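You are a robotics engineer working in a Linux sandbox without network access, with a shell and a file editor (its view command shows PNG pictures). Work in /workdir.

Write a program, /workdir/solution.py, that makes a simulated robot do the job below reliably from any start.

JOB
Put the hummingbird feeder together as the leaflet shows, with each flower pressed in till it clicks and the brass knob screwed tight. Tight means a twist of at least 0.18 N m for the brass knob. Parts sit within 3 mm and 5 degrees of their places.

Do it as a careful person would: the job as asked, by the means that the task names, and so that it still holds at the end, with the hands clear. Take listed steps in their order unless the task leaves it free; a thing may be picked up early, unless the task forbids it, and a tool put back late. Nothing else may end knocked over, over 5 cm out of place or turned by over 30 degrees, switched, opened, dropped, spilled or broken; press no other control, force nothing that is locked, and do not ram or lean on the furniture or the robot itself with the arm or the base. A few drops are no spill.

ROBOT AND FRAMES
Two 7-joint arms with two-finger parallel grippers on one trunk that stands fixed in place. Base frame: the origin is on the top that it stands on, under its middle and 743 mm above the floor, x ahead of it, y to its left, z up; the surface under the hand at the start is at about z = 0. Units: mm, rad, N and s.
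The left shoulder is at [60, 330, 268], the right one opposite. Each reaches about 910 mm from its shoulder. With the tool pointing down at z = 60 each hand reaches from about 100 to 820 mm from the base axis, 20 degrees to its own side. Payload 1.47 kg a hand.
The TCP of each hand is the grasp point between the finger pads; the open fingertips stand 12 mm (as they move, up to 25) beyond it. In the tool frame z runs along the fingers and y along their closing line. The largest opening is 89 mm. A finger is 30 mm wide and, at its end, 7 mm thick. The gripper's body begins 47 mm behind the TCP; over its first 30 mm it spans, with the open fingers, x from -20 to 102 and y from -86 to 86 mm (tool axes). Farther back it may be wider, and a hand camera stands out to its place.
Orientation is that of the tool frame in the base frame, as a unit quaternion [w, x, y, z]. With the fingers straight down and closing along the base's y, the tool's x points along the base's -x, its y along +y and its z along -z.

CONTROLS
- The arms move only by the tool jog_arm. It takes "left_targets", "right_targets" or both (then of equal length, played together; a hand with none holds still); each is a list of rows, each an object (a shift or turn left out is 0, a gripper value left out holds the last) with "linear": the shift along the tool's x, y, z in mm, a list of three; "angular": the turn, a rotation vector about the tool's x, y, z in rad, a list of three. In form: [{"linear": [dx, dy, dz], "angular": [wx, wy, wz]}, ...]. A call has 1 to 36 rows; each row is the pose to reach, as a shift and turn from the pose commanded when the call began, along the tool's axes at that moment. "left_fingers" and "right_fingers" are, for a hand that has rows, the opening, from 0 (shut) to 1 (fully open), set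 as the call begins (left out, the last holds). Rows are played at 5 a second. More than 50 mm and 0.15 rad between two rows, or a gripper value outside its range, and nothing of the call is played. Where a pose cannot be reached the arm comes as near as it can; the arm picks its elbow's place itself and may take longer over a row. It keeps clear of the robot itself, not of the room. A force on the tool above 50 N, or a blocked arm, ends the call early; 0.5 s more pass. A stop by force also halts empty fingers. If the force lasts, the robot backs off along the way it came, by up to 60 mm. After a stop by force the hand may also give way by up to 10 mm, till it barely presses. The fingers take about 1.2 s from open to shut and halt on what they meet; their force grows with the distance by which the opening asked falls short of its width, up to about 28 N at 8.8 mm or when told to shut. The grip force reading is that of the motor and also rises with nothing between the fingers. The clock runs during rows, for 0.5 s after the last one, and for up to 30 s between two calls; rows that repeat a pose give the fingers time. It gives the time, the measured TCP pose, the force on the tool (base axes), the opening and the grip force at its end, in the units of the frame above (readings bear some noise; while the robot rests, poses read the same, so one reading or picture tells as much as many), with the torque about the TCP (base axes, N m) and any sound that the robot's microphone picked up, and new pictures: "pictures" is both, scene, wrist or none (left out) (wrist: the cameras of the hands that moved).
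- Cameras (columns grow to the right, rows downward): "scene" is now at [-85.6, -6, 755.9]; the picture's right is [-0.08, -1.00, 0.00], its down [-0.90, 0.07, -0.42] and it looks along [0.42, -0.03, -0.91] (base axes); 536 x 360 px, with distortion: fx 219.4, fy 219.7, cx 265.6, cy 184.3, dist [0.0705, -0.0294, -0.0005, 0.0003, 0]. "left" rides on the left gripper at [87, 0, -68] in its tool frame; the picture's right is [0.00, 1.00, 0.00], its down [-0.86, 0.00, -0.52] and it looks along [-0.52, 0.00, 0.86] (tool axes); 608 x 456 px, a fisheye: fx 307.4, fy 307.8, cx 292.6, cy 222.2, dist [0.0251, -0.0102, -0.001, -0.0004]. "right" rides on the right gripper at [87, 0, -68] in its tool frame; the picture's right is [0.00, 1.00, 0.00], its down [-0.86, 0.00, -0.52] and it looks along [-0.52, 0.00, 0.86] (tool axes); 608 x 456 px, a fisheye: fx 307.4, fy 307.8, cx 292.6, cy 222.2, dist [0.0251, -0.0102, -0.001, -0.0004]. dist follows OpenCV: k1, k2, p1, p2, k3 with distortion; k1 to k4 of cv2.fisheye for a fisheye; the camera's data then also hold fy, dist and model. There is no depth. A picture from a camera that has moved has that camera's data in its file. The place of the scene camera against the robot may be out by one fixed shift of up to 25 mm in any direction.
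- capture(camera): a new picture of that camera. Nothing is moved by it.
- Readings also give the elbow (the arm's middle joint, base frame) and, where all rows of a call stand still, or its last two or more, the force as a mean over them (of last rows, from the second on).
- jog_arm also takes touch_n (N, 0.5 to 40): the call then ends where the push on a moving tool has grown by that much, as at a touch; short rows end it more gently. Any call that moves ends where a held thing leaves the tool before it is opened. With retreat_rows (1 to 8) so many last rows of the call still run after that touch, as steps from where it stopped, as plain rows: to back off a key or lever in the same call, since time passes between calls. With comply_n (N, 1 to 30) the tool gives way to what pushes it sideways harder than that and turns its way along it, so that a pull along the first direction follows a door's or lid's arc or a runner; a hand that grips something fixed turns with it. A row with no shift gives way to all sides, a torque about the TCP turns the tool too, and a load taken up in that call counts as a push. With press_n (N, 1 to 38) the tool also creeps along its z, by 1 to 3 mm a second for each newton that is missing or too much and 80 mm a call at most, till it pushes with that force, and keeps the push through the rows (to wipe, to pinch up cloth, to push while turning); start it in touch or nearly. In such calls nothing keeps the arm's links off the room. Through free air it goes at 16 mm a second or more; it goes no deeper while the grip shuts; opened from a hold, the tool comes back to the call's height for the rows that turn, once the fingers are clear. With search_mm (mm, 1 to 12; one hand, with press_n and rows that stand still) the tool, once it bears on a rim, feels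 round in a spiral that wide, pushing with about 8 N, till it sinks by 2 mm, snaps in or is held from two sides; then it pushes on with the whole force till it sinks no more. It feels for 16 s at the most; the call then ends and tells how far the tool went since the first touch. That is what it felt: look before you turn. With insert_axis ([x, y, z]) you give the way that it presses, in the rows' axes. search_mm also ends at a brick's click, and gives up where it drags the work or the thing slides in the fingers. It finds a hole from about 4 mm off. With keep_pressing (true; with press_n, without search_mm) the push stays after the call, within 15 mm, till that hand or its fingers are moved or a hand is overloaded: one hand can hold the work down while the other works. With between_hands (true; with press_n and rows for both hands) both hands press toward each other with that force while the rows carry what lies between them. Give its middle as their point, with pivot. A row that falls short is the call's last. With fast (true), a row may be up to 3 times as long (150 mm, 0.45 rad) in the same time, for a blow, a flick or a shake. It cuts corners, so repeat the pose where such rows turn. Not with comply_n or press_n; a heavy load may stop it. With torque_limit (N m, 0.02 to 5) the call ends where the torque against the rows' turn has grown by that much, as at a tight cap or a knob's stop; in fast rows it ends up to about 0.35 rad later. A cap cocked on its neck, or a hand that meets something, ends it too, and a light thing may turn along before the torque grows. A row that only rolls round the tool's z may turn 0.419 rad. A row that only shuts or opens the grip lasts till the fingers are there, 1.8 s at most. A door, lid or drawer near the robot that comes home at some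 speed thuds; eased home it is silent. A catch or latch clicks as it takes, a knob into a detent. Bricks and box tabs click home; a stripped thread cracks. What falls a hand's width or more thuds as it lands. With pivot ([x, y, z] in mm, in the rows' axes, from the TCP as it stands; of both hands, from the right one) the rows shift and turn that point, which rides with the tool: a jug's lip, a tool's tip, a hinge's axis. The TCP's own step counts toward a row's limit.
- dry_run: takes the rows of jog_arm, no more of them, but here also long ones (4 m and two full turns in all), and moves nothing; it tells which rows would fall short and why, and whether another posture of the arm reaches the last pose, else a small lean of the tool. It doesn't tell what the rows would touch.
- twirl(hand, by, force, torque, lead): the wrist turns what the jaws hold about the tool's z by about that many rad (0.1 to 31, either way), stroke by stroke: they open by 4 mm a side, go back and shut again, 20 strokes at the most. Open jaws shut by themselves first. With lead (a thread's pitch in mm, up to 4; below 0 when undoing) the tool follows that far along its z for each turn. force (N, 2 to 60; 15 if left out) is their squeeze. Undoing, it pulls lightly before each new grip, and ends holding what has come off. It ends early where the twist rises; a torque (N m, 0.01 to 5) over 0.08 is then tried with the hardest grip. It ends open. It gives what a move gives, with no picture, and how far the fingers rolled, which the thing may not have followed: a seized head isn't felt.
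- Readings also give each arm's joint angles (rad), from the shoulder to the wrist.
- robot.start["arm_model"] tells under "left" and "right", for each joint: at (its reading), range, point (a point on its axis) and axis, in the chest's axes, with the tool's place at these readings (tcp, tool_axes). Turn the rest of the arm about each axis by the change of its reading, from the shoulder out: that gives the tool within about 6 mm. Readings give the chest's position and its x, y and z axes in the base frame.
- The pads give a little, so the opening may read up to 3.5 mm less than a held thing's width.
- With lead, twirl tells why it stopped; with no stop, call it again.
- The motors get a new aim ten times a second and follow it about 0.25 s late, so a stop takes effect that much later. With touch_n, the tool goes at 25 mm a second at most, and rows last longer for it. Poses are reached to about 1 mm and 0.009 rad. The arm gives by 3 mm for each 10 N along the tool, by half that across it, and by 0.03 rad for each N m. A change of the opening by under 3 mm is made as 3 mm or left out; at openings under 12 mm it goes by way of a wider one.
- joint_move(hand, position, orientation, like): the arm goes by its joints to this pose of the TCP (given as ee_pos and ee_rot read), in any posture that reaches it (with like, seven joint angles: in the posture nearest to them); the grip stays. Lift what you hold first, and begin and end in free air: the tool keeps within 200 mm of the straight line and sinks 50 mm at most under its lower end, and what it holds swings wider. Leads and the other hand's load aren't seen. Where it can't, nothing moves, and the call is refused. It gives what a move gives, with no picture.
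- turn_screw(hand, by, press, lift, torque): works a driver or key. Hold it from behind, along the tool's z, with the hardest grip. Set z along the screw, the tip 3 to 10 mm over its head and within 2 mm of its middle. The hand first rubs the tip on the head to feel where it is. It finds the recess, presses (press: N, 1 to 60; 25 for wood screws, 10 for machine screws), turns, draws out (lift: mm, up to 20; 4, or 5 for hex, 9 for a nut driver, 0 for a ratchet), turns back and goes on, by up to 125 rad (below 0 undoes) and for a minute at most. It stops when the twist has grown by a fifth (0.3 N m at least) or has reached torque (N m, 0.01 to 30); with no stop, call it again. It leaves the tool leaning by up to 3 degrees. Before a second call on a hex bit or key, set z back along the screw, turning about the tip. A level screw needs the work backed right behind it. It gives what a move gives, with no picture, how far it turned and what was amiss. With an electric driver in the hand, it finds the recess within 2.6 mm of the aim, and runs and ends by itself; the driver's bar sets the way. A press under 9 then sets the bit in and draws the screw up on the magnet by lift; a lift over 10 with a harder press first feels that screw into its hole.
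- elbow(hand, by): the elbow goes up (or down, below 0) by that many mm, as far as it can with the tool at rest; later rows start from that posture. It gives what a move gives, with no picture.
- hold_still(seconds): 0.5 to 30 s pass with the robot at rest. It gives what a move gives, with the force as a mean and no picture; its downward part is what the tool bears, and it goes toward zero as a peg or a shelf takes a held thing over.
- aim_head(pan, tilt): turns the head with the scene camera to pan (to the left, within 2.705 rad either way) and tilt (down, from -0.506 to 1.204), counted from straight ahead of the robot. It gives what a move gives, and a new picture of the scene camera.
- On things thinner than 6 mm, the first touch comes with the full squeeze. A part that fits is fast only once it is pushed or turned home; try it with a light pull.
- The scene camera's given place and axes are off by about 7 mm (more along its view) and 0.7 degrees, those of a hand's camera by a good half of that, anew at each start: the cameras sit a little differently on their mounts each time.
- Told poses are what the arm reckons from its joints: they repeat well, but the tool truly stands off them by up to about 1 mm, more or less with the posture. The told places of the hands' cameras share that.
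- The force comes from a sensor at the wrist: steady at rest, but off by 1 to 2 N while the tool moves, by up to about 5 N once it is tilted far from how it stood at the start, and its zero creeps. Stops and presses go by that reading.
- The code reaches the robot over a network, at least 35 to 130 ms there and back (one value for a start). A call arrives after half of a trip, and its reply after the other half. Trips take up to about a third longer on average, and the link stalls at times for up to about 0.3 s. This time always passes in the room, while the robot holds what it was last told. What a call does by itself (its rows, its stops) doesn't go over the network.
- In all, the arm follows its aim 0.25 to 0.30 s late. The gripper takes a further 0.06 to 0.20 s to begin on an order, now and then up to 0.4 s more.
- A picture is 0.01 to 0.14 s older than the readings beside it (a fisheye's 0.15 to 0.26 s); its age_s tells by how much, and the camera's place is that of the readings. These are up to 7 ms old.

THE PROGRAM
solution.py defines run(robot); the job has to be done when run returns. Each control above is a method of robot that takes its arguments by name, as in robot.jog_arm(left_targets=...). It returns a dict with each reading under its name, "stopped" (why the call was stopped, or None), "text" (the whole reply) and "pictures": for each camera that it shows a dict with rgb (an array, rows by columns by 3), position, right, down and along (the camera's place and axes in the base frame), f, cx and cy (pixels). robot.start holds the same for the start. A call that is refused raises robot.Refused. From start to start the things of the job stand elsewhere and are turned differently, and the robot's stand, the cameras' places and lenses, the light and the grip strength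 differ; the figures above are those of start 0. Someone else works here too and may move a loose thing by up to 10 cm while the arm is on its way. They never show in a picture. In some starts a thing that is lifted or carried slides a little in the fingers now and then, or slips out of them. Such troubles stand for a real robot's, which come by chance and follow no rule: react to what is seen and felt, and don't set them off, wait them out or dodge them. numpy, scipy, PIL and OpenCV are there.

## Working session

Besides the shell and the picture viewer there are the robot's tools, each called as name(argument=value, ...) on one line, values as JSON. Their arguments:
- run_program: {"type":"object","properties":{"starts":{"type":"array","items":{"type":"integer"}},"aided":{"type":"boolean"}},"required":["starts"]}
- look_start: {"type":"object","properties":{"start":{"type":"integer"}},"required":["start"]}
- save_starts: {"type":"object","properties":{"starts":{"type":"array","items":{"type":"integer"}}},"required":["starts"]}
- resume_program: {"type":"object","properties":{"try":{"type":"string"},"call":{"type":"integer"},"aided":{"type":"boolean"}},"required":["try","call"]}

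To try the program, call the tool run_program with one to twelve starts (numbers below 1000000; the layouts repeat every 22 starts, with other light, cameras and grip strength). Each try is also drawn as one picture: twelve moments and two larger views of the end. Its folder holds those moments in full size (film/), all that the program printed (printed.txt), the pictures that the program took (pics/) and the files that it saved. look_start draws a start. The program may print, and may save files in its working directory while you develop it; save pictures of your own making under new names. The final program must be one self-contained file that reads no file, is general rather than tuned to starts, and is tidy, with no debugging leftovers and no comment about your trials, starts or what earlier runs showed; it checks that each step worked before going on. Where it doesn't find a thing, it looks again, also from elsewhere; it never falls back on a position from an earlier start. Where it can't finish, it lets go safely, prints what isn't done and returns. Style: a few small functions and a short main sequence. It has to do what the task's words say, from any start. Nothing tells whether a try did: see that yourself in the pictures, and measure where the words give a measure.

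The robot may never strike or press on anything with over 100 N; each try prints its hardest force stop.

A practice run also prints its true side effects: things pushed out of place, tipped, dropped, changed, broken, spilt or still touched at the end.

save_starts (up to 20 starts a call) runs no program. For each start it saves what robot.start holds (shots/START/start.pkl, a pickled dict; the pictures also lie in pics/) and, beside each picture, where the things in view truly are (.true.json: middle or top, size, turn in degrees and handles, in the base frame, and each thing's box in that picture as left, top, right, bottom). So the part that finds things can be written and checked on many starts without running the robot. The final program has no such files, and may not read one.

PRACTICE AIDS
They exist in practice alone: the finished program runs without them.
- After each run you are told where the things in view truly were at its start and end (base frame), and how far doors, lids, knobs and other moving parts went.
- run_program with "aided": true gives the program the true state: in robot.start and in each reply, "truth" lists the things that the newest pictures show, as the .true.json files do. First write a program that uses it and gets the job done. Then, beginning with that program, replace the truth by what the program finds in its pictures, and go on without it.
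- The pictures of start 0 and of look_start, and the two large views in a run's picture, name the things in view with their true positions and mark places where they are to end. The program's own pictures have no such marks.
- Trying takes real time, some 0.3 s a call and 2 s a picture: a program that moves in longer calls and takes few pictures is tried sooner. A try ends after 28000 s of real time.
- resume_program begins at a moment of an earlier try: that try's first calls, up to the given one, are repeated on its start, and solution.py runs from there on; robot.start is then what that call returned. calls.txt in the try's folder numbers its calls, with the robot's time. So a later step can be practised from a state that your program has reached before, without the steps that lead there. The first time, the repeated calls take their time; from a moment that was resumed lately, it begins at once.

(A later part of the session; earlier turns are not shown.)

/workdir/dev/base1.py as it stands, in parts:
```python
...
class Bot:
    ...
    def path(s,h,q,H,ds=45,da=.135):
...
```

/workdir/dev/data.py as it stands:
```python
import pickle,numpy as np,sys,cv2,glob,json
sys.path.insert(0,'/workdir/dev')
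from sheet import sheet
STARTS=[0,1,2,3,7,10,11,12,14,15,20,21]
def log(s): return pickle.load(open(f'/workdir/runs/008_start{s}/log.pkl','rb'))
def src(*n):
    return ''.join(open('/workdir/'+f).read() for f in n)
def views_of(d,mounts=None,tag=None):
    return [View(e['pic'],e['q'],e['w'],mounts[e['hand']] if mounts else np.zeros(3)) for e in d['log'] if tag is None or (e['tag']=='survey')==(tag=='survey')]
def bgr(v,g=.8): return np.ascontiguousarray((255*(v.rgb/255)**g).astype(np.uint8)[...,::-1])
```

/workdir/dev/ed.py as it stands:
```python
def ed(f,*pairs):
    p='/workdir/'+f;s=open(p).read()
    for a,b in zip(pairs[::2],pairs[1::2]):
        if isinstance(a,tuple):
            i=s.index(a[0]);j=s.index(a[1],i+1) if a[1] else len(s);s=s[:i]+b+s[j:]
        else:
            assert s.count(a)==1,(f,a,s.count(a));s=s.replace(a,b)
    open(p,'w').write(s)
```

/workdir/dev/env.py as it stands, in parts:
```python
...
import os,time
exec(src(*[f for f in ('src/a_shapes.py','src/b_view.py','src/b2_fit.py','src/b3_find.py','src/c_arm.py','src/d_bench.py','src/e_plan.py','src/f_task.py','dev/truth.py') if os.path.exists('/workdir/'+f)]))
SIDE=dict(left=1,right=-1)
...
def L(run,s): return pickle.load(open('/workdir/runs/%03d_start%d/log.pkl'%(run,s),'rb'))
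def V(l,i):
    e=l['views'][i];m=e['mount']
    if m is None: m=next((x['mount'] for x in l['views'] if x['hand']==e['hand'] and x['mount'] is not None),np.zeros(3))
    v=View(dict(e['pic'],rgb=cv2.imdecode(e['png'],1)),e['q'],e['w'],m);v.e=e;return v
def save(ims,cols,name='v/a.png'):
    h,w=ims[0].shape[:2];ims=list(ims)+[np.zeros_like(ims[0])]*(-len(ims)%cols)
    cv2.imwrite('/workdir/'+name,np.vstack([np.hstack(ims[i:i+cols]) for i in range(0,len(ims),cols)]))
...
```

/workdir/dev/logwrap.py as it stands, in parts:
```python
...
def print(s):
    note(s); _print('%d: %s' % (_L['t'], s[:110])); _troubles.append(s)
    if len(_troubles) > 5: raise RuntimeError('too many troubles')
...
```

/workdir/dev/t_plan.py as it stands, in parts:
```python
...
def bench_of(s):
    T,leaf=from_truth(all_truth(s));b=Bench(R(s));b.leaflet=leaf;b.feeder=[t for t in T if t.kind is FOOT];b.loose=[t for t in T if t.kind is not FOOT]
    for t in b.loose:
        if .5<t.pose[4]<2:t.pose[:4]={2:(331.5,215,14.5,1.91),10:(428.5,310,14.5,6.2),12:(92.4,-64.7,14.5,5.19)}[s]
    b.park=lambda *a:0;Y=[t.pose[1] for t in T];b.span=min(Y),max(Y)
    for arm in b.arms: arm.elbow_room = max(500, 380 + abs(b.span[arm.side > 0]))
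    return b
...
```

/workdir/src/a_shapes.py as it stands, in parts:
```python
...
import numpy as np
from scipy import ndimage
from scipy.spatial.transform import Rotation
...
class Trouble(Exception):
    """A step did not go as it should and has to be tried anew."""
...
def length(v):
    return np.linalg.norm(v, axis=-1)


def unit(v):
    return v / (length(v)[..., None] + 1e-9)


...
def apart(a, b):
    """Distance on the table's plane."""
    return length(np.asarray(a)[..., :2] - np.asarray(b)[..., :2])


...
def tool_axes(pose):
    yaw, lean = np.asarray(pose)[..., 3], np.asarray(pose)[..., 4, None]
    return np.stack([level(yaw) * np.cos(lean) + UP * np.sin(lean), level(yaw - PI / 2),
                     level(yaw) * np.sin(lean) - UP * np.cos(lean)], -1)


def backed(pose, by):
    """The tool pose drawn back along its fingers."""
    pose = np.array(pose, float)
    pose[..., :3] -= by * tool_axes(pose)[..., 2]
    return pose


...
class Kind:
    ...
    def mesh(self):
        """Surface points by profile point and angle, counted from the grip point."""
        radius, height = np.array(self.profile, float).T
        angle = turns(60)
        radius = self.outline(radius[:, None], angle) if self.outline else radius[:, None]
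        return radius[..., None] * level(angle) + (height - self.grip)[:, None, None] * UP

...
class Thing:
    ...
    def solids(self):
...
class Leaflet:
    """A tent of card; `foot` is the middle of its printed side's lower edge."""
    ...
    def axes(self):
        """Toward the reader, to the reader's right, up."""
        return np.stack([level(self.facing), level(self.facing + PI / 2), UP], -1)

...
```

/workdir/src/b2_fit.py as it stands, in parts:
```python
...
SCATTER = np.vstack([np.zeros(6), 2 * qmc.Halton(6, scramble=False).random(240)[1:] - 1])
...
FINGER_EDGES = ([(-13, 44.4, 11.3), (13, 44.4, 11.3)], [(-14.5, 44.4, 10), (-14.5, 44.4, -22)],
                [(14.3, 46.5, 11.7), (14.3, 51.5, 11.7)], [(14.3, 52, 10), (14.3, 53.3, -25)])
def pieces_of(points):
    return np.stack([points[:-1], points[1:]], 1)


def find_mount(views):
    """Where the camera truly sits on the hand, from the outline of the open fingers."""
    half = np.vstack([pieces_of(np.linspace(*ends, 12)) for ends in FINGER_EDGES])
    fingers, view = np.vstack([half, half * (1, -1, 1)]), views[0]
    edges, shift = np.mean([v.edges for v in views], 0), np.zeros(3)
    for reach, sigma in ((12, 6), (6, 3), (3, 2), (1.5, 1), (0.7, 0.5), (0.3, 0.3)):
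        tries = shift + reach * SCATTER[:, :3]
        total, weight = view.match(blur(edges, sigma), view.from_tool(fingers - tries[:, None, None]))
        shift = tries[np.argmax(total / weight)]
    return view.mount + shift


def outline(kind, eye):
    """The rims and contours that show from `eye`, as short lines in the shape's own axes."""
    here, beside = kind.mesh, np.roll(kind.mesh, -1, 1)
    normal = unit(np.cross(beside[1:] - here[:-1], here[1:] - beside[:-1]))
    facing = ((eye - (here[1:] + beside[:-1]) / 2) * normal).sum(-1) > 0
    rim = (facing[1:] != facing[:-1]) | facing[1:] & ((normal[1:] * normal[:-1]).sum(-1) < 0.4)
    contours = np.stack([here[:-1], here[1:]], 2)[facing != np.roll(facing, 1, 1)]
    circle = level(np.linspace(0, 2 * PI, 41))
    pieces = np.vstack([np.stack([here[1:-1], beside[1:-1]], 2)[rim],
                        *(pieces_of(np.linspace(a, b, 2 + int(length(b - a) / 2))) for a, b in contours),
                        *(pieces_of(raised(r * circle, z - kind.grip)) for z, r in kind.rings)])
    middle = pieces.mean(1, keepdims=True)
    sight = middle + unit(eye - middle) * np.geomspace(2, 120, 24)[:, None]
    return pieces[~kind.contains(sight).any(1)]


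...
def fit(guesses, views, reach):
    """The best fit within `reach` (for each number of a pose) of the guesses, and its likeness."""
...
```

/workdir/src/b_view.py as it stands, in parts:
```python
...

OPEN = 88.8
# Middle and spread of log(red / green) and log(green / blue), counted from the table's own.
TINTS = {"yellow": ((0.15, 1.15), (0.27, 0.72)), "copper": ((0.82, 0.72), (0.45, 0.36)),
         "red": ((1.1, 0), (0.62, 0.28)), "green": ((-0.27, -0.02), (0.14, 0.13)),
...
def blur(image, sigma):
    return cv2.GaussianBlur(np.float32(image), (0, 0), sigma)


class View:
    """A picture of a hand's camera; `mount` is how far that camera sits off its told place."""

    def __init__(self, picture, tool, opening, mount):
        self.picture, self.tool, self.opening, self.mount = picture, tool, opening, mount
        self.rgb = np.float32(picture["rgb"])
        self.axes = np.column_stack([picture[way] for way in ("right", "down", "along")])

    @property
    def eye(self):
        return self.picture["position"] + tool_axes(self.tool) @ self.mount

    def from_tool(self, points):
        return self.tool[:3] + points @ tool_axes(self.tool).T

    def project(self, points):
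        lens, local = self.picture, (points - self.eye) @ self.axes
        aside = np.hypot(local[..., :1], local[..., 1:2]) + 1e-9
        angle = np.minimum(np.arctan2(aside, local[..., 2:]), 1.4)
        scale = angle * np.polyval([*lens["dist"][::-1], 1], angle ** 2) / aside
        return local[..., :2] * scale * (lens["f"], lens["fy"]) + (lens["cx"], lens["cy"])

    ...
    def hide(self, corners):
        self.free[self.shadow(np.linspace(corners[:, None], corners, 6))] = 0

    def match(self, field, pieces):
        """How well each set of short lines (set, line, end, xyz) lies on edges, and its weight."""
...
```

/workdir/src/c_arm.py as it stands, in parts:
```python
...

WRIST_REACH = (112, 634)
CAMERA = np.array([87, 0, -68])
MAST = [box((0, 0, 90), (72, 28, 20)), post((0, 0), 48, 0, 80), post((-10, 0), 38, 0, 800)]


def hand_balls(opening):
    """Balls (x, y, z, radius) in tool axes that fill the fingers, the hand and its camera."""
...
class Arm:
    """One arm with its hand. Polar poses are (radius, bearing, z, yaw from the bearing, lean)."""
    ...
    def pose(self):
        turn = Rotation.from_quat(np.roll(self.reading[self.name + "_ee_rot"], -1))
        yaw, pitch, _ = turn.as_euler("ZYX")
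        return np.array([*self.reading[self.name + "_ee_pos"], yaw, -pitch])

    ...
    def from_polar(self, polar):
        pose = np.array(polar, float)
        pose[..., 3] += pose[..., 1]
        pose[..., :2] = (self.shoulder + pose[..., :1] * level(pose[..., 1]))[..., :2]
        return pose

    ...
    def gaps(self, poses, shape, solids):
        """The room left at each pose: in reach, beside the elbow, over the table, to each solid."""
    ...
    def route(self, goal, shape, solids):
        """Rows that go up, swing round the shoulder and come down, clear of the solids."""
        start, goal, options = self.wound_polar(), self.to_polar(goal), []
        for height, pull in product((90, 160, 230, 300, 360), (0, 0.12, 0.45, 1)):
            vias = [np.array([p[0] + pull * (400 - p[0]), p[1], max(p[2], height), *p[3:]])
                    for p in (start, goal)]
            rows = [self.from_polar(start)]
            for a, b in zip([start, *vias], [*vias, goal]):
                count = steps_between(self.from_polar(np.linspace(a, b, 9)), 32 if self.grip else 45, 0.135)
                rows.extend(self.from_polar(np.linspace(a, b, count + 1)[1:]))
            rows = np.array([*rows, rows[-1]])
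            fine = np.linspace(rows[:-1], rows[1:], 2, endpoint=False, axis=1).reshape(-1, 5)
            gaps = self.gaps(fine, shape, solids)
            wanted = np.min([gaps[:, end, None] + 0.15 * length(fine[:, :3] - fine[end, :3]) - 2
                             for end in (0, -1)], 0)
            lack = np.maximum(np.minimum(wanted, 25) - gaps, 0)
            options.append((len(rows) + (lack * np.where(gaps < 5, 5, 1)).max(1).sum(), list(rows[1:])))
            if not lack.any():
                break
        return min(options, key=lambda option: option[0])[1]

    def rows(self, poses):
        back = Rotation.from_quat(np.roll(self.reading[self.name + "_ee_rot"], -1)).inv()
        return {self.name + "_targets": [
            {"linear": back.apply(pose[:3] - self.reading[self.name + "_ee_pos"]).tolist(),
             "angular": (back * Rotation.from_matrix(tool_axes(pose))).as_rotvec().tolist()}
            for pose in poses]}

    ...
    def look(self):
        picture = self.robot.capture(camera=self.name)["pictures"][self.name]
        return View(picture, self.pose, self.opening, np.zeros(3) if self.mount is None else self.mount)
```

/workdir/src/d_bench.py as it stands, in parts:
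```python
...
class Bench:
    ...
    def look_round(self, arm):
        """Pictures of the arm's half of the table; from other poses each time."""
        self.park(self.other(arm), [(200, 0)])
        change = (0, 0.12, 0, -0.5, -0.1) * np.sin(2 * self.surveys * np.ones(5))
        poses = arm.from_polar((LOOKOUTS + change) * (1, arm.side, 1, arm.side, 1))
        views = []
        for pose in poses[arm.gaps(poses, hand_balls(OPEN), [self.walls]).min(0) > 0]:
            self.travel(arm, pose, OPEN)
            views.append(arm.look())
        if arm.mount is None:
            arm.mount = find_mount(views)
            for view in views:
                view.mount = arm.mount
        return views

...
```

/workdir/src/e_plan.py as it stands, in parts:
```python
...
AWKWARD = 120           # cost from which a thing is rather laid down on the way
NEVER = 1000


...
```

```bash
cd /workdir && n=$(grep -n "flower did not go" runs/012_start21/dev.txt | head -1 | cut -d: -f1); W=210 dev/lg 12 21 $((n-22)) $n; echo; n=$(grep -n "flower is not home" runs/012_start2/dev.txt | head -1 | cut -d: -f1); W=200 dev/lg 12 2 $((n-14)) $n;  echo; n=$(grep -n "flower is not where" runs/012_start11/dev.txt | head -1 | cut -d: -f1); W=200 dev/lg 12 11 $((n-14)) $n
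```

```text
 836.8 #341 fit flower [406.44 93.46 21. -0.29 0. 0.4] 0.66 v [75] TRUE [404.0, 93.0, 13.0] tilt 0 yaw -120.0
 839.2 #342 r 2 [406.4 92.8 84.8] F [0.2 -0.5 -1.] w 40.5 
 842.4 #343 r 13 touch_n=4 [406.3 93.9 34.7] F [0.2 -0.5 -1.2] w 40.5 
 843.8 #344 r 1 fingers=0.0 [406.1 94. 34.8] F [0.3 -0.4 -1.1] w 28.5 
 843.8 #344 TOOK flower off [-0.23 0. 13.8]
 846.9 #345 r 12 [395.7 -111.8 159.3] F [0.4 -0.3 -0.9] w 28.5 
 850.0 #346 r 12 [554.2 -170.3 218.3] F [0.2 -0.5 -1.] w 28.5 
 850.0 #347 fit cover [599.37 -148.06 144. -0.1 0. 0.05] 0.40 v [76] TRUE [601.0, -146.0, 137.0] tilt 0 yaw 112.0
 850.0 #347 SEAT goal [618. -194.68 155.3 -0.76 0.]
 851.7 #348 r 3 [618. -194.8 217.8] F [0.3 -0.6 -1.] w 28.5 
 853.0 #349 r 3 [617.8 -194.7 176.] F [0.2 -0.4 -1.] w 28.5 
 855.4 #350 r 14 touch_n=3 [618.3 -195.3 164.3] F [0.4 -0.3 -0.3] w 28.5 STOP9 touch 
 872.6 #351 r 2 press_n=10 search_mm=4 [619.2 -194.7 163.5] F [-0.9 -0.4 6.9] w 28.5 went: [0.2, -0.2, -0.3]
 875.5 #352 r 11 touch_n=10 [618. -194.2 212.9] F [0. -0.1 -1.2] w 28.5 
 877.1 #353 r 5 [553.4 -169.9 218.4] F [0.1 -0.3 -1.3] w 28.5 
 877.1 #354 fit cover [599.4 -147.51 144. 0.12 0. 0.07] 0.44 v [77] TRUE [601.0, -146.0, 137.0] tilt 0 yaw 114.0
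 877.1 #354 SEAT goal [619.64 -193.46 155.3 -0.76 0.]
 879.0 #355 r 4 [619.7 -193. 218.9] F [-0.1 -0.2 -1.2] w 28.5 
 880.3 #356 r 3 [619.5 -193.6 176.] F [0.1 -0.4 -1.3] w 28.5 
 882.7 #357 r 14 touch_n=3 [620.1 -193.2 163.7] F [0.2 -0.3 -0.5] w 28.5 STOP9 touch 
 900.0 #358 r 2 press_n=10 search_mm=7 [617.6 -200.1 162.6] F [1.5 -1.4 6.9] w 27.6 went: [-3.3, -7.1, -0.9]
 903.0 #359 r 12 touch_n=10 [614.9 -199.2 212.7] F [0. -0.1 -1.4] w 27.6 
 903.0 #359 A step failed: the flower did not go into its seat.

 826.8 #397 fit cover [236.48 -226.94 144. 0. 0. -0.05] 0.57 v [72] TRUE [237.0, -228.0, 137.0] tilt 0 yaw 153.0
 826.8 #397 SEAT goal [278.05 -199.34 154.9 0.04 0.]
 828.6 #398 r 4 [278.1 -199. 218.] F [-0.3 -0.4 -0.1] w 28.0 
 829.8 #399 r 3 [277.6 -200.1 175.2] F [0. -0.4 0.] w 28.0 
 832.8 #400 r 14 touch_n=3 [278.5 -199.5 156.4] F [-0.2 -0.2 0.6] w 28.0 STOP13 touch 
 834.2 #401 r 1 fingers=0.43 [278.5 -199.6 156.3] F [-0.3 -0.2 -0.2] w 38.4 
 835.2 #402 r 2 [278.1 -199.9 182.1] F [-0.3 -0.6 0.2] w 38.4 
 836.2 #403 r 2 fingers=0.0 [278.5 -199.2 181.3] F [-0.3 -0.3 0.1] w 0.0 
 838.3 #404 r 9 touch_n=3 [278.3 -199.1 171.3] F [-0.4 -0.5 1.3] w 0.0 STOP8 touch 
 840.1 #405 r 6 press_n=16 [278.1 -198.6 169.9] F [-5.2 -4.6 15.2] w 0.0 
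 841.9 #406 r 6 press_n=24 [278.5 -199.1 168.8] F [-10. -7.1 23.8] w 0.0 heard: snap
 842.9 #407 r 2 [277.6 -199.9 188.2] F [-0.3 -0.4 0.2] w 0.0 
 844.1 #408 r 3 fingers=1.0 [277.8 -199.2 233.2] F [-0.5 -0.3 0.7] w 61.2 
 844.1 #409 fit cover [236.9 -226.4 144. -0.23 0. 0.29] 0.49 v [73] TRUE [236.0, -228.0, 137.0] tilt 0 yaw 154.0
 844.1 #409 A step failed: the flower is not home.

 500.8 #292 dry: right hand would fall short: row 11, 12 (row 11: the arm would meet the robot's body; short by 7.0 mm and 0.017 rad; no clear posture reaches the last
 500.8 #294 dry: left hand would fall short: row 10, 11, 12 (row 10: the arm would meet the other arm; short by 53.0 mm and 0.175 rad; no clear posture reaches the las
 500.8 #295 dry: left hand would fall short: row 11 (row 11: the arm would meet the other arm; short by 16.0 mm and 0.052 rad; another posture of the arm reaches the l
 500.8 #296 dry: left hand would fall short: row 11, 12 (row 11: the arm would meet the other arm; short by 32.0 mm and 0.07 rad; another posture of the arm reaches th
 500.8 #297 dry: left hand would fall short: row 10, 11, 12 (row 10: the arm would meet the other arm; short by 34.0 mm and 0.105 rad; no clear posture reaches the las
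 500.8 #298 dry: right hand would fall short: row 7, 8 (row 7: the arm would meet the robot's body; short by 1.0 mm and 0.087 rad; another posture of the arm reaches t
 500.8 #299 dry: left hand would fall short: row 10, 11, 12 (row 10: the arm would meet the other arm; short by 16.0 mm and 0.035 rad; no clear posture reaches the las
 500.8 #301 dry: right hand would fall short: row 11, 12 (row 11: the arm would meet the robot's body; short by 10.0 mm and 0.035 rad; no clear posture reaches the las
 500.8 #302 dry: left hand would fall short: row 11, 12 (row 11: the arm would meet the other arm; short by 68.0 mm and 0.157 rad; no clear posture reaches the last po
 500.8 #303 PLAN flower [350. -95. 14.84 -0.47 1.01 0.] left [523.17 -0.96 30.6 0.49 -0.45] off [-2. 0. 18.47] -> [626.78 -1.32 158.19 -0.76 0.56] 
 505.0 #304 l 9 fingers=1.0 [403.5 131.8 189.5] F [0. -0.3 -0.3] w 88.3 
 508.1 #305 l 8 fingers=1.0 [348.8 -95.4 109.3] F [-0.3 0.3 -0.4] w 88.3 
 511.4 #307 l 13 fingers=0.46 [386.5 -113.1 93.2] F [-0.8 1.3 -0.6] w 40.9 
 511.4 #308 fit flower [342.26 -88.33 21. 0.14 0. 0.3] 0.12 v [42, 43] TRUE [323.0, -78.0, 10.0] tilt 58 yaw 61.0
 511.4 #308 A step failed: the flower is not where it was.
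```

```bash
cd /workdir && n=$(grep -n "SURVEY" runs/012_start12/dev.txt | head -1 | cut -d: -f1); W=200 dev/lg 12 12 $n 200 | grep -v "fingers=1.0\|elbow\|fit flower\|fit basin\|fit cover\|fit brass" | head -48
```

```text
 45.0 #29 SURVEY Leaflet(foot=array([614.36, 211.14, 0.]), facing=np.float64(4.66642898038469)) [array([-1.06, -3.9 , 0.01]), array([-1.22, 0.19, 9.42])]
 77.3 #30 r 8 [247.8 -444.5 305.1] F [0.3 -0.4 0.] w 88.8 
 78.6 #33 PLAN ant moat [620.37 94.65 30. -0.04 0. 0.11] left [607.78 -0.4 48.24 0. 0.] off [0. 0. 18.24] -> [663.36 -0.75 106.24 0. 0.] 
 81.6 #34 l 11 fingers=0.37 [559.3 257.3 302.] F [-0.3 -0.5 0.] w 32.8 
 84.4 #35 l 11 fingers=0.37 [620. 94.7 118.2] F [0.1 0. 0.3] w 32.8 
 84.4 #36 fit ant moat [620.7 95.92 30. 0.24 0. 0.12] 0.57 v [10] TRUE [621.0, 96.0, 17.0] tilt 0 yaw -95.0
 85.7 #37 l 2 [620.5 95.6 97.6] F [0.1 -0.1 0.3] w 32.8 
 88.8 #38 l 13 touch_n=4 [620.7 96.5 48.6] F [-0.2 -0.1 0.1] w 32.8 
 90.2 #39 l 1 fingers=0.0 [620.7 96.5 48.6] F [-0.3 -0.3 0.3] w 0.0 
 90.2 #39 A step failed: the fingers missed the ant moat.
 91.4 #40 l 1 fingers=0.11 [620.7 96.4 48.6] F [-0.1 -0.3 0.3] w 9.9 
 92.6 #41 l 3 [620.5 96. 118.9] F [-0.1 0.1 0.3] w 9.9 
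 107.9 #53 l 5 [247.8 445.3 305.] F [0.2 -0.6 0.] w 88.8 
 126.2 #66 fit foot [547.41 -120.01 0. 0.22 0. -0.32] 0.34 v [18, 16, 17] TRUE [548.0, -120.0, 84.0] tilt 0 yaw 76.0
 126.2 #66 fit foot [547.45 -119.96 0. -0.02 0. 0.02] 0.34 v [18, 16, 17] TRUE [548.0, -120.0, 84.0] tilt 0 yaw 76.0
 126.2 #66 fit ant moat [555.83 -118.61 88. -0.21 0. -0.29] 0.05 v [18, 16, 17] TRUE [687.0, 24.0, 17.0] tilt 0 yaw -92.0
 126.2 #66 fit rod [547.26 -119.86 128. -0.22 0. -0.04] 0.43 v [18, 16, 17] TRUE [548.0, -120.0, 84.0] tilt 0 yaw 76.0
 126.2 #66 fit ant moat [686.57 23.64 30. -0.16 0. 0.] 0.52 v [11, 16, 14] TRUE [687.0, 24.0, 17.0] tilt 0 yaw -92.0
 126.2 #66 SURVEY Leaflet(foot=array([615.73, 207.89, 0.]), facing=np.float64(4.682252980384689)) [array([-1.06, -3.9 , 0.01]), array([-1.22, 0.19, 9.42])]
 157.9 #67 r 5 [247.3 -445.1 304.7] F [0.2 0.1 0.] w 88.8 
 157.9 #69 PLAN ant moat [686.57 23.64 30. -0.16 0. 0.] left [697.46 -0.45 48.24 0. 0.] off [0. 0. 18.24] -> [663.17 -0.75 106.24 0. 0.] 
 161.8 #70 l 12 fingers=0.37 [556.2 297.4 260.1] F [-0.2 -0.1 0.2] w 32.8 
 163.9 #71 l 12 fingers=0.37 [663.6 67.5 280.1] F [-0.3 -1.8 1.6] w 32.8, the hardest at 65 N | STOP8 the force on the tool passed its limit at 65 N (the readings are from after the stop); 
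 163.9 #71 A step failed: STOP8 the force on the tool passed its limit at 65 N (the readings are from after the stop); 
 184.0 #85 l 10 [248. 444.9 304.6] F [0.1 -0.2 0.] w 88.8, the hardest at 65 N
 205.6 #100 fit foot [546.99 -121.7 0. -0.3 0. 0.39] 0.41 v [28, 26, 23] TRUE [548.0, -121.0, 84.0] tilt 0 yaw 77.0
 205.6 #100 fit foot [546.75 -121.7 0. 0.24 0. -0.15] 0.42 v [28, 26, 23] TRUE [548.0, -121.0, 84.0] tilt 0 yaw 77.0
 205.6 #100 fit ant moat [550.46 -115.03 88. 0.1 0. 0.33] 0.05 v [28, 26, 23] TRUE [703.0, -44.0, 17.0] tilt 0 yaw -94.0
 205.6 #100 fit rod [546.97 -121.39 128. -0.32 0. 0.33] 0.51 v [28, 26, 23] TRUE [548.0, -121.0, 84.0] tilt 0 yaw 77.0
 205.6 #100 fit ant moat [701.74 -45.42 30. 0.01 0. 0.27] 0.28 v [26, 21, 29] TRUE [703.0, -44.0, 17.0] tilt 0 yaw -94.0
 205.6 #100 SURVEY Leaflet(foot=array([615.73, 207.89, 0.]), facing=np.float64(4.682252980384689)) [array([-1.06, -3.9 , 0.01]), array([-1.22, 0.19, 9.42])]
 238.4 #101 r 11 [267. -405.4 305.3] F [0. 0.1 0.3] w 88.8, the hardest at 65 N
 239.9 #104 PLAN ant moat [701.74 -45.42 30. 0.01 0. 0.27] left [742.21 -0.53 51.17 0. 0.25] off [-4. 0. 20.83] -> [467.79 -0.63 51.17 0. 0.25] RELAY
 242.7 #105 l 10 fingers=0.37 [486.9 371. 360.2] F [-0.3 -0.6 -0.1] w 32.8, the hardest at 65 N
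 245.3 #106 l 10 fingers=0.37 [650.5 28.8 363.] F [-0.1 -0.6 0.2] w 32.8, the hardest at 65 N
 247.7 #107 l 9 fingers=0.37 [685.8 -36.5 118.7] F [0. -0.4 0.1] w 32.8, the hardest at 65 N
 247.7 #108 fit ant moat [702.89 -43.76 30. -0.17 0. 0.34] 0.58 v [31] TRUE [703.0, -44.0, 17.0] tilt 0 yaw -94.0
 249.2 #109 l 2 [690.9 -36.9 99.3] F [-0.4 -0.2 0.2] w 32.8, the hardest at 65 N
 252.4 #110 l 13 touch_n=4 [702.5 -43.2 51.2] F [-0.1 -0.1 0.3] w 32.8, the hardest at 65 N
 253.8 #111 l 1 fingers=0.0 [702.4 -43.3 51.3] F [-0.1 -0.5 0.5] w 20.3, the hardest at 65 N
 253.8 #111 TOOK ant moat off [-4.57 0. 20.81]
 256.8 #112 l 11 [517. 25.1 228.9] F [-0.1 -0.5 -0.4] w 20.3, the hardest at 65 N
 259.4 #113 l 10 [439.1 55.7 91.5] F [0. -0.3 -0.3] w 20.3, the hardest at 65 N
 261.8 #114 l 9 touch_n=3 [439.1 56.2 58.9] F [-0.1 -0.2 -0.3] w 20.3, the hardest at 65 N
 264.1 #115 l 8 touch_n=3 [439.2 56. 51.5] F [-0.2 -0.3 0.2] w 20.3, the hardest at 65 N | STOP8 touch 
 265.4 #116 l 1 fingers=0.34 [439.2 56. 51.4] F [-0.2 -0.2 0.5] w 30.7, the hardest at 65 N
 266.8 #117 l 3 [424.4 65.9 119.6] F [-0.1 -0.2 0.] w 30.7, the hardest at 65 N
 269.9 #118 l 12 [402. 300.4 359.6] F [0.2 -0.3 0.4] w 30.7, the hardest at 65 N
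```

```bash
cd /workdir && export OMP_NUM_THREADS=1 && cat > dev/errs.py <<'E'
exec(open('/workdir/dev/env.py').read())
run=int(sys.argv[1])
for s in map(int,sys.argv[2:]):
    l=L(run,s);f='runs/%03d_start%d/'%(run,s);f+='dev.txt' if os.path.exists(f+'dev.txt') else 'printed.txt';E={}
    for x in open(f):
        m=re.search(r'fit (.*?) \[(.*?)\] (\S+) v \[(\d+)\] TRUE \[(.*?)\] tilt (\d+)',x)
        if not m or float(m[3])<.33 or int(m[6])>5: continue
        e=l['views'][int(m[4])];p=np.array(m[2].split(),float);c=np.array(m[5].split(','),float);d=(p[:3]-c)*(1,1,0)
        if length(d)>8: continue
        E.setdefault((e['hand'],'seat' if p[2]>50 else 'pick'),[]).append([*(d@tool_axes([0,0,0,e['q'][3],0]))[:2],*d[:2]])
    for h in SIDE:
        print(s,h[0],next(x['mount'] for x in l['views'] if x['hand']==h and x['mount'] is not None).round(1) if any(k[0]==h for k in E) else '',*['%s n%d tool %s sd %s'%(k[1],len(v),np.mean(v,0)[:2].round(1),np.std(v,0)[:2].round(1)) for k,v in sorted(E.items()) if k[0]==h])
E
python dev/errs.py 12 2 11 21; python dev/errs.py 10 0 1 4 10 13 14 16 20
```

```text
2 l [-2.1 -0.  -6.8] pick n14 tool [-0.6 -0.2] sd [0.5 0.4] seat n16 tool [-0.9 -0.2] sd [0.5 0.4]
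2 r [-0.4 -1.4  9.4] pick n6 tool [ 0.3 -0.8] sd [0.4 0.3] seat n13 tool [-0.1 -0.9] sd [0.7 0.6]
11 l [ 0.8 -1.4  6. ] seat n2 tool [-1.1  0. ] sd [0.1 0.3]
11 r [-1.4 -1.  -4.2] pick n10 tool [-0.3 -0.5] sd [0.6 0.5] seat n23 tool [-0.1  0.1] sd [0.6 0.4]
21 l 
21 r [-2.5  0.7  3.9] pick n22 tool [0.4 2. ] sd [0.7 0.8] seat n27 tool [0.4 2.2] sd [0.8 1. ]
0 l [ 0.8  4.2 -2.4] pick n17 tool [0.6 0.1] sd [0.7 0.6] seat n14 tool [-0.2  0.1] sd [0.7 0.4]
0 r 
1 l 
1 r [-4.4  0.1  3.9] pick n24 tool [ 1. -0.] sd [1.  0.5] seat n19 tool [ 0.2 -0.1] sd [1.  0.5]
4 l 
4 r [2.  2.6 2.4] pick n9 tool [ 0.2 -0.8] sd [0.5 0.4] seat n8 tool [-0.3 -0.8] sd [0.4 0.3]
10 l [-4.7 -3.1  1.2] pick n11 tool [0.5 0.1] sd [0.7 0.4] seat n9 tool [ 0.2 -0.5] sd [0.6 0.4]
10 r [-3.2  4.4  1.6] pick n6 tool [ 0.3 -0.5] sd [0.8 0.8] seat n5 tool [-0.   0.4] sd [0.2 0.2]
13 l 
13 r [ 0.7 -1.8 -4.4] pick n22 tool [0.5 0.4] sd [0.5 0.7] seat n15 tool [0.3 0.5] sd [0.4 0.4]
14 l [-7.2  3.8  3.8] pick n23 tool [0.2 0. ] sd [0.7 0.6] seat n19 tool [-0.2 -0. ] sd [0.4 0.4]
14 r 
16 l [ 2.4 -5.3 -1. ] pick n12 tool [-0.1  0.4] sd [0.5 0.6] seat n11 tool [-1.2  0.2] sd [0.3 0.5]
16 r [-3.6  0.2  2. ] pick n6 tool [0.7 0.5] sd [0.8 0.4] seat n2 tool [0.7 0.4] sd [0.  0.3]
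20 l [-3.2 -1.6 -0.3] pick n8 tool [0.3 0.2] sd [0.3 1. ] seat n5 tool [0.1 0.5] sd [0.2 0.3]
20 r [1.4 2.3 2. ] pick n9 tool [-0.3  0.3] sd [0.5 0.6] seat n9 tool [-0.9 -0.2] sd [0.3 0.2]
```

```bash
cd /workdir && export OMP_NUM_THREADS=1 && cat > /tmp/t3.py <<'E'
exec(open('/workdir/dev/t_plan.py').read().split("if __name__")[0])
b=bench_of(12);l=L(12,12);arm=b.arms[0]
for a in b.arms:a.reading=l['calls'][66][3]
b.leaflet=Leaflet(np.array([615.73, 207.89, 0.]),4.682)
goal=backed(arm.from_polar(np.array([697.46,-0.45,48.24,0,0])),70)
S=b.solids()+b.arms[1].solids
R=np.array(arm.route(goal,hand_balls(32),S))
G=arm.gaps(R,hand_balls(32),[b.leaflet.solid,b.walls])
print(np.column_stack([R[:,:3],G.T]).round()[::2]);print(b.span,arm.elbow_room)
E
python /tmp/t3.py
```

```text
[[266. 456. 305.  86.  84. 348. 100. 143.  10.]
 [325. 452. 296.  97.  74. 340. 145.  96.  20.]
 [384. 435. 287. 113.  65. 332. 194.  51.  37.]
 [443. 406. 279. 131.  59. 323. 244.  19.  63.]
 [498. 365. 270. 125.  56. 315. 296. -14. 102.]
 [549. 311. 261. 102.  56. 306. 348.  -7. 144.]
 [592. 246. 252.  78.  59. 298. 400.  45. 173.]
 [626. 171. 243.  53.  65. 289. 452. 106. 215.]
 [649.  87. 234.  27.  73. 280. 505. 173. 269.]
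 [667.  37. 193.  14.  79. 239. 544. 183. 305.]
 [688.  27. 118.  10.  81. 164. 567. 166. 316.]]
(np.float64(-150.0), np.float64(270.0)) 650.0
```

```bash
cd /workdir && export OMP_NUM_THREADS=1 && cat >> /tmp/t3.py <<'E'
g0=Arm.gaps
def g1(s,p,sh,so):
    G=g0(s,p,sh,so);print(len(p)//2,p[:,2].max().round(),G.min(1).round(),G[:,0].round()[G.min(1)<25],G[:,-1].round()[G.min(1)<25]);return G
Arm.gaps=g1
arm.route(goal,hand_balls(32),S)
E
python /tmp/t3.py | tail -20; cat > /tmp/t4.py <<'E'
exec(open('/workdir/dev/env.py').read())
l=L(12,21);vs=[V(l,i) for i,e in enumerate(l['views'][:10]) if e['hand']=='right']
v=vs[0];im=np.uint8(np.mean([x.rgb for x in vs],0))[...,::-1].copy()
half = np.vstack([pieces_of(np.linspace(*ends, 12)) for ends in FINGER_EDGES]);ims=[]
for sg in (1,-1):
    P=v.project(v.from_tool((half*(1,sg,1)).mean(1)));c=P.mean(0);k=4;M=np.array([[k,0,220-k*c[0]],[0,k,220-k*c[1]]])
    a=cv2.warpAffine(im,M,(440,440),flags=cv2.INTER_CUBIC)
    for p in P: cv2.circle(a,tuple(np.int32(16*(p*k+M[:,2]))),20,(0,0,255),-1,cv2.LINE_AA,4)
    ims.append(a)
save(ims[::-1],2)
E
python /tmp/t4.py
```

```text
20 305.0 [ 10.  56. 164.  83.  22. -37.  86.  80. 106. 104. 115.] [ 83.  22. 153.] [ 10. 316. 166.]
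21 305.0 [ 10.  56. 164.  83.  10. -38.  75.  67. 106.  85. 109.] [ 83.  22. 153.] [ 10. 316. 166.]
21 305.0 [ 10.  56. 164.  83. -21. -33.  73.  59. 106.  75. 108.] [ 83.  22. 153.] [ 10. 316. 166.]
22 305.0 [ 10.  56. 164.  83. -72. -34.  73.  59. 106.  81. 107.  75. 108.] [ 83.  22. 153.] [ 10. 316. 166.]
21 305.0 [ -3.  56. 164.  83.  22. -29.  89.  90. 106. 104. 115.] [ 83.  22. 153.] [ 10. 316. 166.]
22 305.0 [ 10.  56. 164.  83.  10. -27.  89.  90. 106. 104. 115.] [ 83.  22. 153.] [ 10. 316. 166.]
21 305.0 [ 10.  56. 164.  83. -21. -28.  86.  78. 106.  94. 114.] [ 83.  22. 153.] [ 10. 316. 166.]
22 305.0 [ 10.  55. 164.  83. -72. -23.  80.  69. 106. 118.  85. 112.] [ 83.  22. 153.] [ 10. 316. 166.]
23 305.0 [-22.  56. 164.  83.  22. -14.  89.  90. 106. 104. 115.] [ 83.  22. 153.] [ 10. 316. 166.]
22 305.0 [ 10.  56. 164.  83.  10. -14.  89.  90. 106. 104. 115.] [ 83.  22. 153.] [ 10. 316. 166.]
21 305.0 [ 10.  56. 164.  83. -21. -13.  89.  90. 106. 104. 115.] [ 83.  22. 153.] [ 10. 316. 166.]
23 305.0 [ 10.  55. 164.  83. -72. -12.  87.  80. 106.  96. 115.] [ 83.  22. 153.] [ 10. 316. 166.]
25 305.0 [-47.  56. 164.  83.  22.   5.  89.  90. 106. 104. 115.] [ 83.  22. 153.] [ 10. 316. 166.]
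24 305.0 [-15.  56. 164.  83.  10.   5.  89.  90. 106. 104. 115.] [ 83.  22. 153.] [ 10. 316. 166.]
23 305.0 [ 10.  56. 164.  83. -21.   5.  89.  90. 106. 104. 115.] [ 83.  22. 153.] [ 10. 316. 166.]
22 305.0 [ 10.  54. 164.  83. -72.   5.  89.  87. 106. 102. 115.] [ 83.  22. 153.] [ 10. 316. 166.]
28 360.0 [-74.  56. 164.  83.  22.  62.  89.  90. 106. 104. 115.] [83. 22.] [ 10. 316.]
26 360.0 [-43.  56. 164.  83.  10.  62.  89.  90. 106. 104. 115.] [83. 22.] [ 10. 316.]
25 360.0 [ 10.  56. 164.  83. -21.  62.  89.  90. 106. 104. 115.] [83. 22.] [ 10. 316.]
24 360.0 [ 10.  55. 164.  83. -72.  62.  89.  89. 106. 104. 115.] [83. 22.] [ 10. 316.]
```

View /workdir/v/a.png

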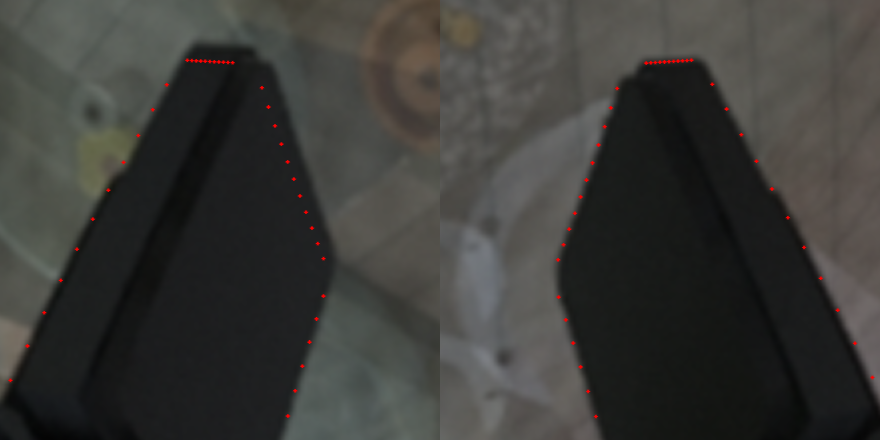

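```bash
cd /workdir && export OMP_NUM_THREADS=1 && cat > /tmp/e.py <<'E'
exec(open('/workdir/dev/ed.py').read())
ed('src/b_view.py',
('    """A picture of a hand','    def from_tool'),
'''    """A picture of a hand's camera. `mount` is how that camera sits off its told place:
    a shift and a turn about the TCP, both in tool axes."""

    def __init__(self, picture, tool, opening, mount):
        self.picture, self.tool, self.opening = picture, tool, opening
        self.rgb = np.float32(picture["rgb"])
        self.set_mount(mount)

    def set_mount(self, mount):
        shift, turn = mount.reshape(2, 3) @ tool_axes(self.tool).T
        turn = Rotation.from_rotvec(turn).as_matrix()
        self.eye = self.tool[:3] + turn @ (self.picture["position"] - self.tool[:3]) + shift
        self.axes = turn @ np.column_stack([self.picture[way] for way in ("right", "down", "along")])

''')
ed('src/b2_fit.py',
('    fingers, view = np.vstack','def outline'),
'''    fingers, view = np.vstack([half, half * (1, -1, 1)]), views[0]
    edges, mount = np.mean([v.edges for v in views], 0), np.zeros(6)
    scatter = np.hstack([SCATTER[:, :3], SCATTER[:, 3:4] * unit(CAMERA - (0, 0, 5)) / 150])
    for reach, sigma in ((12, 6), (6, 3), (3, 2), (1.5, 1), (1, 0.7), (0.5, 0.5), (0.25, 0.3)):
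        tries = mount + reach * scatter
        moved = fingers - tries[:, None, None, :3]
        moved -= np.cross(tries[:, None, None, 3:], moved)
        total, weight = view.match(blur(edges, sigma), view.from_tool(moved))
        mount = tries[np.argmax(total / weight)]
    return mount


''')
ed('src/c_arm.py','CAMERA = np.array([87, 0, -68])\n','','np.zeros(3) if self.mount is None','np.zeros(6) if self.mount is None',
('        for height, pull in product','            rows = [self.from_polar(start)]'),
'''        for height, radii in product((90, 160, 230, 300, 360), SWING_RADII):
            vias = [np.array([np.clip(p[0], *radii), p[1], max(p[2], height), *p[3:]]) for p in (start, goal)]
''',
('            options.append((len(rows)','    def rows'),
'''            cost = len(rows) + (lack * np.interp(gaps, (-5, 0, 10), (50, 6, 1))).max(1).sum()
            options.append((cost, list(rows[1:])))
            if not lack.any():
                break
        cost, rows = min(options, key=lambda option: option[0])
        if cost > NEVER:
            raise Trouble(f"the {self.name} hand has no clear way")
        return rows

''',
'WRIST_REACH = (112, 634)\n','''WRIST_REACH = (112, 634)
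SWING_RADII = ((0, 900), (0, 610), (0, 520), (270, 560), (0, 400), (380, 400), (250, 300))
NEVER = 1000            # cost of what cannot be done
''')
ed('src/e_plan.py','NEVER = 1000\n','')
ed('src/b_view.py','OPEN = 88.8\n','OPEN = 88.8\nCAMERA = np.array([87, 0, -68])\n')
ed('src/d_bench.py','view.mount = arm.mount','view.set_mount(arm.mount)')
ed('dev/env.py',"e['q'],e['w'],m);v.e=e","e['q'],e['w'],np.r_[m,0,0,0][:6]);v.e=e")
E
python /tmp/e.py; cat > /tmp/t5.py <<'E'
exec(open('/workdir/dev/env.py').read())
from scipy.optimize import minimize
def six(views,m):
    half = np.vstack([pieces_of(np.linspace(*ends, 12)) for ends in FINGER_EDGES]);F=np.vstack([half, half * (1, -1, 1)]);v=views[0];E=blur(np.mean([v.edges for v in views], 0),.6)
    for reach in (1,.7,.5,.35,.25,.15):
        t=m+reach*SCATTER*(.3,.3,.3,.008,.008,.008);mv=F-t[:,None,None,:3];mv-=np.cross(t[:,None,None,3:],mv)
        a,w=v.match(E,v.from_tool(mv));m=t[np.argmax(a/w-30*(t[:,3:]**2).sum(1))]
    return m
tot={}
for run,s in [(12,21),(12,2),(10,1),(10,4),(10,16),(10,20),(10,10),(10,14)][int(sys.argv[1])::2]:
    l=L(run,s);f='runs/%03d_start%d/'%(run,s);f+='dev.txt' if os.path.exists(f+'dev.txt') else 'printed.txt'
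    for h in SIDE:
        S=[]
        for x in open(f):
            m=re.search(r'fit (.*?) \[(.*?)\] (\S+) v \[(\d+)\] TRUE \[(.*?)\] tilt (\d+)',x)
            if not m or float(m[3])<.33 or int(m[6])>5 or m[1]=='rod': continue
            e=l['views'][int(m[4])];p=np.array(m[2].split(),float);c=np.array(m[5].split(','),float)
            if e['hand']==h and apart(p,c)<8 and e['q'][2]-p[2]>50:S.append((KN[m[1]],p,c,int(m[4])))
        if len(S)<6: continue
        S=S[::max(1,len(S)//10)]
        vs=[V(l,i) for i,e in enumerate(l['views'][:12]) if e['hand']==h and e['mount'] is None]
        old=np.r_[next(x['mount'] for x in l['views'] if x['hand']==h and x['mount'] is not None),0,0,0]
        for v in vs:v.set_mount(np.zeros(6))
        m4=find_mount(vs);m6=six(vs,m4);o=''
        for n,m in (('old',old),('4',m4),('6',m6)):
            D=[]
            for k,p,c,i in S:
                v=V(l,i);v.set_mount(m)
                if v.e['held']:v.hide(v.from_tool(v.e['held'][1])+KN[v.e['held'][0]].mesh[:,::6].reshape(-1,3))
                t,_=fit([Thing(k,p)],[v],(3,3,0,0,0,.1));D.append((((t.pose[:3]-c)*(1,1,0))@tool_axes([0,0,0,v.tool[3],0]))[:2])
            o+=' | %s %s rms %.2f'%(n,np.mean(D,0).round(1),np.sqrt((np.array(D)**2).sum(1).mean()))
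        print(s,h[0],np.degrees(m4[3:]).round(1),np.degrees(m6[3:]).round(1),o)
E
python /tmp/t5.py 0 > /tmp/o0 2>&1 & python /tmp/t5.py 1 > /tmp/o1 2>&1; wait; cat /tmp/o0 /tmp/o1
```

```text
21 r [ 0.7  0.  -0.6] [ 0.8  0.3 -0.3]  | old [0.6 1.8] rms 2.05 | 4 [0.1 0.3] rms 0.69 | 6 [0.6 0. ] rms 0.81
1 r [-0.1  0.   0.1] [-0.1 -0.3  0.2]  | old [ 0.7 -0.1] rms 1.13 | 4 [0.7 0.1] rms 1.09 | 6 [0.3 0.1] rms 0.91
16 l [ 0.1  0.  -0.1] [0.2 0.4 0. ]  | old [-0.8  0.3] rms 1.09 | 4 [-0.8 -0. ] rms 1.03 | 6 [-0.2 -0.1] rms 0.75
10 l [-0.1  0.   0.1] [ 0.1 -0.3  0.3]  | old [ 0.4 -0.3] rms 0.85 | 4 [ 0.4 -0. ] rms 0.78 | 6 [-0.2 -0.2] rms 0.72
10 r [ 0.  0. -0.] [-0.2  0.1 -0.3]  | old [0.2 0.2] rms 0.50 | 4 [0.2 0.2] rms 0.51 | 6 [0.2 0.5] rms 0.73
2 l [ 1.1  0.  -0.9] [ 0.1  0.1 -0.5]  | old [-0.7 -0.1] rms 1.02 | 4 [ 0.4 -3.4] rms 3.65 | 6 [-0.1 -0.9] rms 1.20
2 r [-0.4  0.   0.3] [-0.4  0.1  0.3]  | old [ 0.1 -0.9] rms 1.15 | 4 [ 0.3 -0.1] rms 0.75 | 6 [ 0.5 -0.1] rms 0.88
4 r [-0.3  0.   0.3] [-0.6  0.5  0. ]  | old [-0.1 -0.8] rms 1.06 | 4 [-0.3 -0. ] rms 0.74 | 6 [0.5 0.3] rms 0.97
20 l [ 0.1  0.  -0.1] [ 0.1  0.  -0. ]  | old [0.2 0.2] rms 0.66 | 4 [0.2 0.1] rms 0.60 | 6 [ 0.3 -0. ] rms 0.59
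20 r [-0.5  0.   0.4] [-0.7  0.5 -0. ]  | old [-0.6  0.1] rms 0.89 | 4 [-1.  1.] rms 1.57 | 6 [0.2 1.3] rms 1.44
14 l [-0.1  0.   0.1] [-0.4 -0.5 -0.1]  | old [-0.2 -0. ] rms 0.66 | 4 [-0.1  0.2] rms 0.67 | 6 [-0.9  0.6] rms 1.30
```

```bash
cd /workdir && export OMP_NUM_THREADS=1 && cat > /tmp/t6.py <<'E'
exec(open('/workdir/dev/env.py').read())
from scipy.optimize import minimize
half = np.vstack([pieces_of(np.linspace(*ends, 12)) for ends in FINGER_EDGES]);F=np.vstack([half, half * (1, -1, 1)])
ax=unit(CAMERA - (0, 0, 5))
for run,s,h in [(12,21,'right'),(12,2,'left'),(10,20,'right'),(10,4,'right')]:
    l=L(run,s);vs=[V(l,i) for i,e in enumerate(l['views'][:12]) if e['hand']==h and e['mount'] is None]
    old=next(x['mount'] for x in l['views'] if x['hand']==h and x['mount'] is not None)
    for v in vs:v.set_mount(np.zeros(6))
    v=vs[0];E0=np.mean([v.edges for v in vs], 0);print(s,h,old,find_mount(vs)[:3])
    for sg in (1,):
      E=blur(E0,sg);o=''
      for r in np.arange(-1.5,1.6,.375):
        def f(x):
            mv=F-x;mv=mv-np.cross(np.radians(r)*ax,mv);a,w=v.match(E,v.from_tool(mv[None]));return -(a/w)[0]
        R=min((minimize(f,old+d,method='Nelder-Mead',options=dict(initial_simplex=old+d+np.vstack([np.zeros(3),np.eye(3)*.7]))) for d in (np.zeros(3),np.array([0,1,0]),np.array([0,-1,0]))),key=lambda R:R.fun)
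        o+=' %.1f:%.3f'%(r,-R.fun)
      print('  ',o)
E
python /tmp/t6.py
```

```text
21 right [-2.47  0.7   3.88] [-2.37  0.29  2.47]
    -1.5:0.362 -1.1:0.377 -0.8:0.399 -0.4:0.417 0.0:0.429 0.4:0.488 0.8:0.526 1.1:0.520 1.5:0.475
2 left [-2.14 -0.   -6.84] [-2.21 -0.49 -4.88]
    -1.5:0.387 -1.1:0.402 -0.8:0.427 -0.4:0.470 0.0:0.512 0.4:0.517 0.8:0.483 1.1:0.427 1.5:0.405
20 right [1.39 2.35 1.99] [0.98 2.36 2.16]
    -1.5:0.405 -1.1:0.453 -0.8:0.492 -0.4:0.493 0.0:0.454 0.4:0.393 0.8:0.381 1.1:0.369 1.5:0.345
4 right [2.02 2.61 2.38] [1.73 2.7  2.38]
    -1.5:0.392 -1.1:0.428 -0.8:0.471 -0.4:0.482 0.0:0.448 0.4:0.391 0.8:0.365 1.1:0.359 1.5:0.334
```

```bash
cd /workdir && export OMP_NUM_THREADS=1 && cat > /tmp/e.py <<'E'
exec(open('/workdir/dev/ed.py').read())
ed('src/b2_fit.py',
('    edges, mount = np.mean','def outline'),
'''    edges, shift = np.mean([v.edges for v in views], 0), np.zeros(3)
    for reach, sigma in ((12, 6), (6, 3), (3, 2), (1.5, 1)):
        tries, field = shift + reach * SCATTER[:, :3], blur(edges, sigma)
        total, weight = view.match(field, view.from_tool(fingers - tries[:, None, None]))
        shift = tries[np.argmax(total / weight)]

    def misfit(mount):
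        moved, turn = fingers - mount[:3], mount[3:]
        total, weight = view.match(field, view.from_tool(moved - np.cross(turn, moved))[None])[:, 0]
        return PRIOR * turn @ turn - total / weight

    simplex = np.append(shift, (0, 0, 0)) + np.eye(7, 6) * np.repeat((0.7, 0.006), 3)
    return optimize.fmin(misfit, simplex[-1], initial_simplex=simplex, xtol=0.01, disp=False)


''')
ed('src/a_shapes.py','from scipy import ndimage','from scipy import ndimage, optimize')
s=open('/tmp/t5.py').read()
s=s.replace("m4=find_mount(vs);m6=six(vs,m4);o=''","PRIOR=30;m4=find_mount(vs);PRIOR=100;m6=find_mount(vs);o=''").replace("(('old',old),('4',m4),('6',m6))","(('30',m4),('100',m6))")
open('/tmp/t5.py','w').write(s)
E
python /tmp/e.py; python /tmp/t5.py 0 > /tmp/o0 2>&1 & python /tmp/t5.py 1 > /tmp/o1 2>&1; wait; cat /tmp/o0 /tmp/o1
```

```text
21 r [ 0.9  0.2 -0.3] [ 0.7  0.1 -0.4]  | 30 [0.4 0. ] rms 0.71 | 100 [0.3 0.3] rms 0.77
1 r [-0.1 -0.1  0.1] [-0.1 -0.1  0.1]  | 30 [0.6 0.1] rms 1.06 | 100 [0.6 0.1] rms 1.06
16 l [ 0.1  0.4 -0.1] [ 0.1  0.2 -0.1]  | 30 [-0.2  0. ] rms 0.69 | 100 [-0.5 -0. ] rms 0.77
10 l [-0.  -0.2  0.2] [-0.  -0.1  0.2]  | 30 [-0.  -0.2] rms 0.69 | 100 [ 0.1 -0.2] rms 0.71
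10 r [-0.2  0.2 -0.2] [-0.1  0.1 -0.2]  | 30 [0.6 0.5] rms 0.88 | 100 [0.2 0.3] rms 0.60
2 l [ 0.2  0.3 -0.1] [ 0.2  0.2 -0.1]  | 30 [ 0.  -0.6] rms 0.93 | 100 [-0.2 -0.6] rms 0.94
2 r [-0.4  0.1  0.3] [-0.4  0.1  0.3]  | 30 [0.6 0. ] rms 0.92 | 100 [ 0.4 -0.1] rms 0.82
4 r [-0.6  0.5 -0. ] [-0.4  0.2  0.2]  | 30 [0.7 0.2] rms 1.04 | 100 [ 0.1 -0.1] rms 0.68
20 l [ 0.1  0.1 -0. ] [ 0.1  0.  -0. ]  | 30 [ 0.5 -0. ] rms 0.71 | 100 [0.3 0. ] rms 0.64
20 r [-0.5  0.5  0.2] [-0.3  0.2  0.3]  | 30 [0.1 1.1] rms 1.29 | 100 [-0.5  0.8] rms 1.14
14 l [-0.1  0.1  0.2] [-0.2 -0.1  0. ]  | 30 [-0.   0.3] rms 0.69 | 100 [-0.3  0.3] rms 0.76
```

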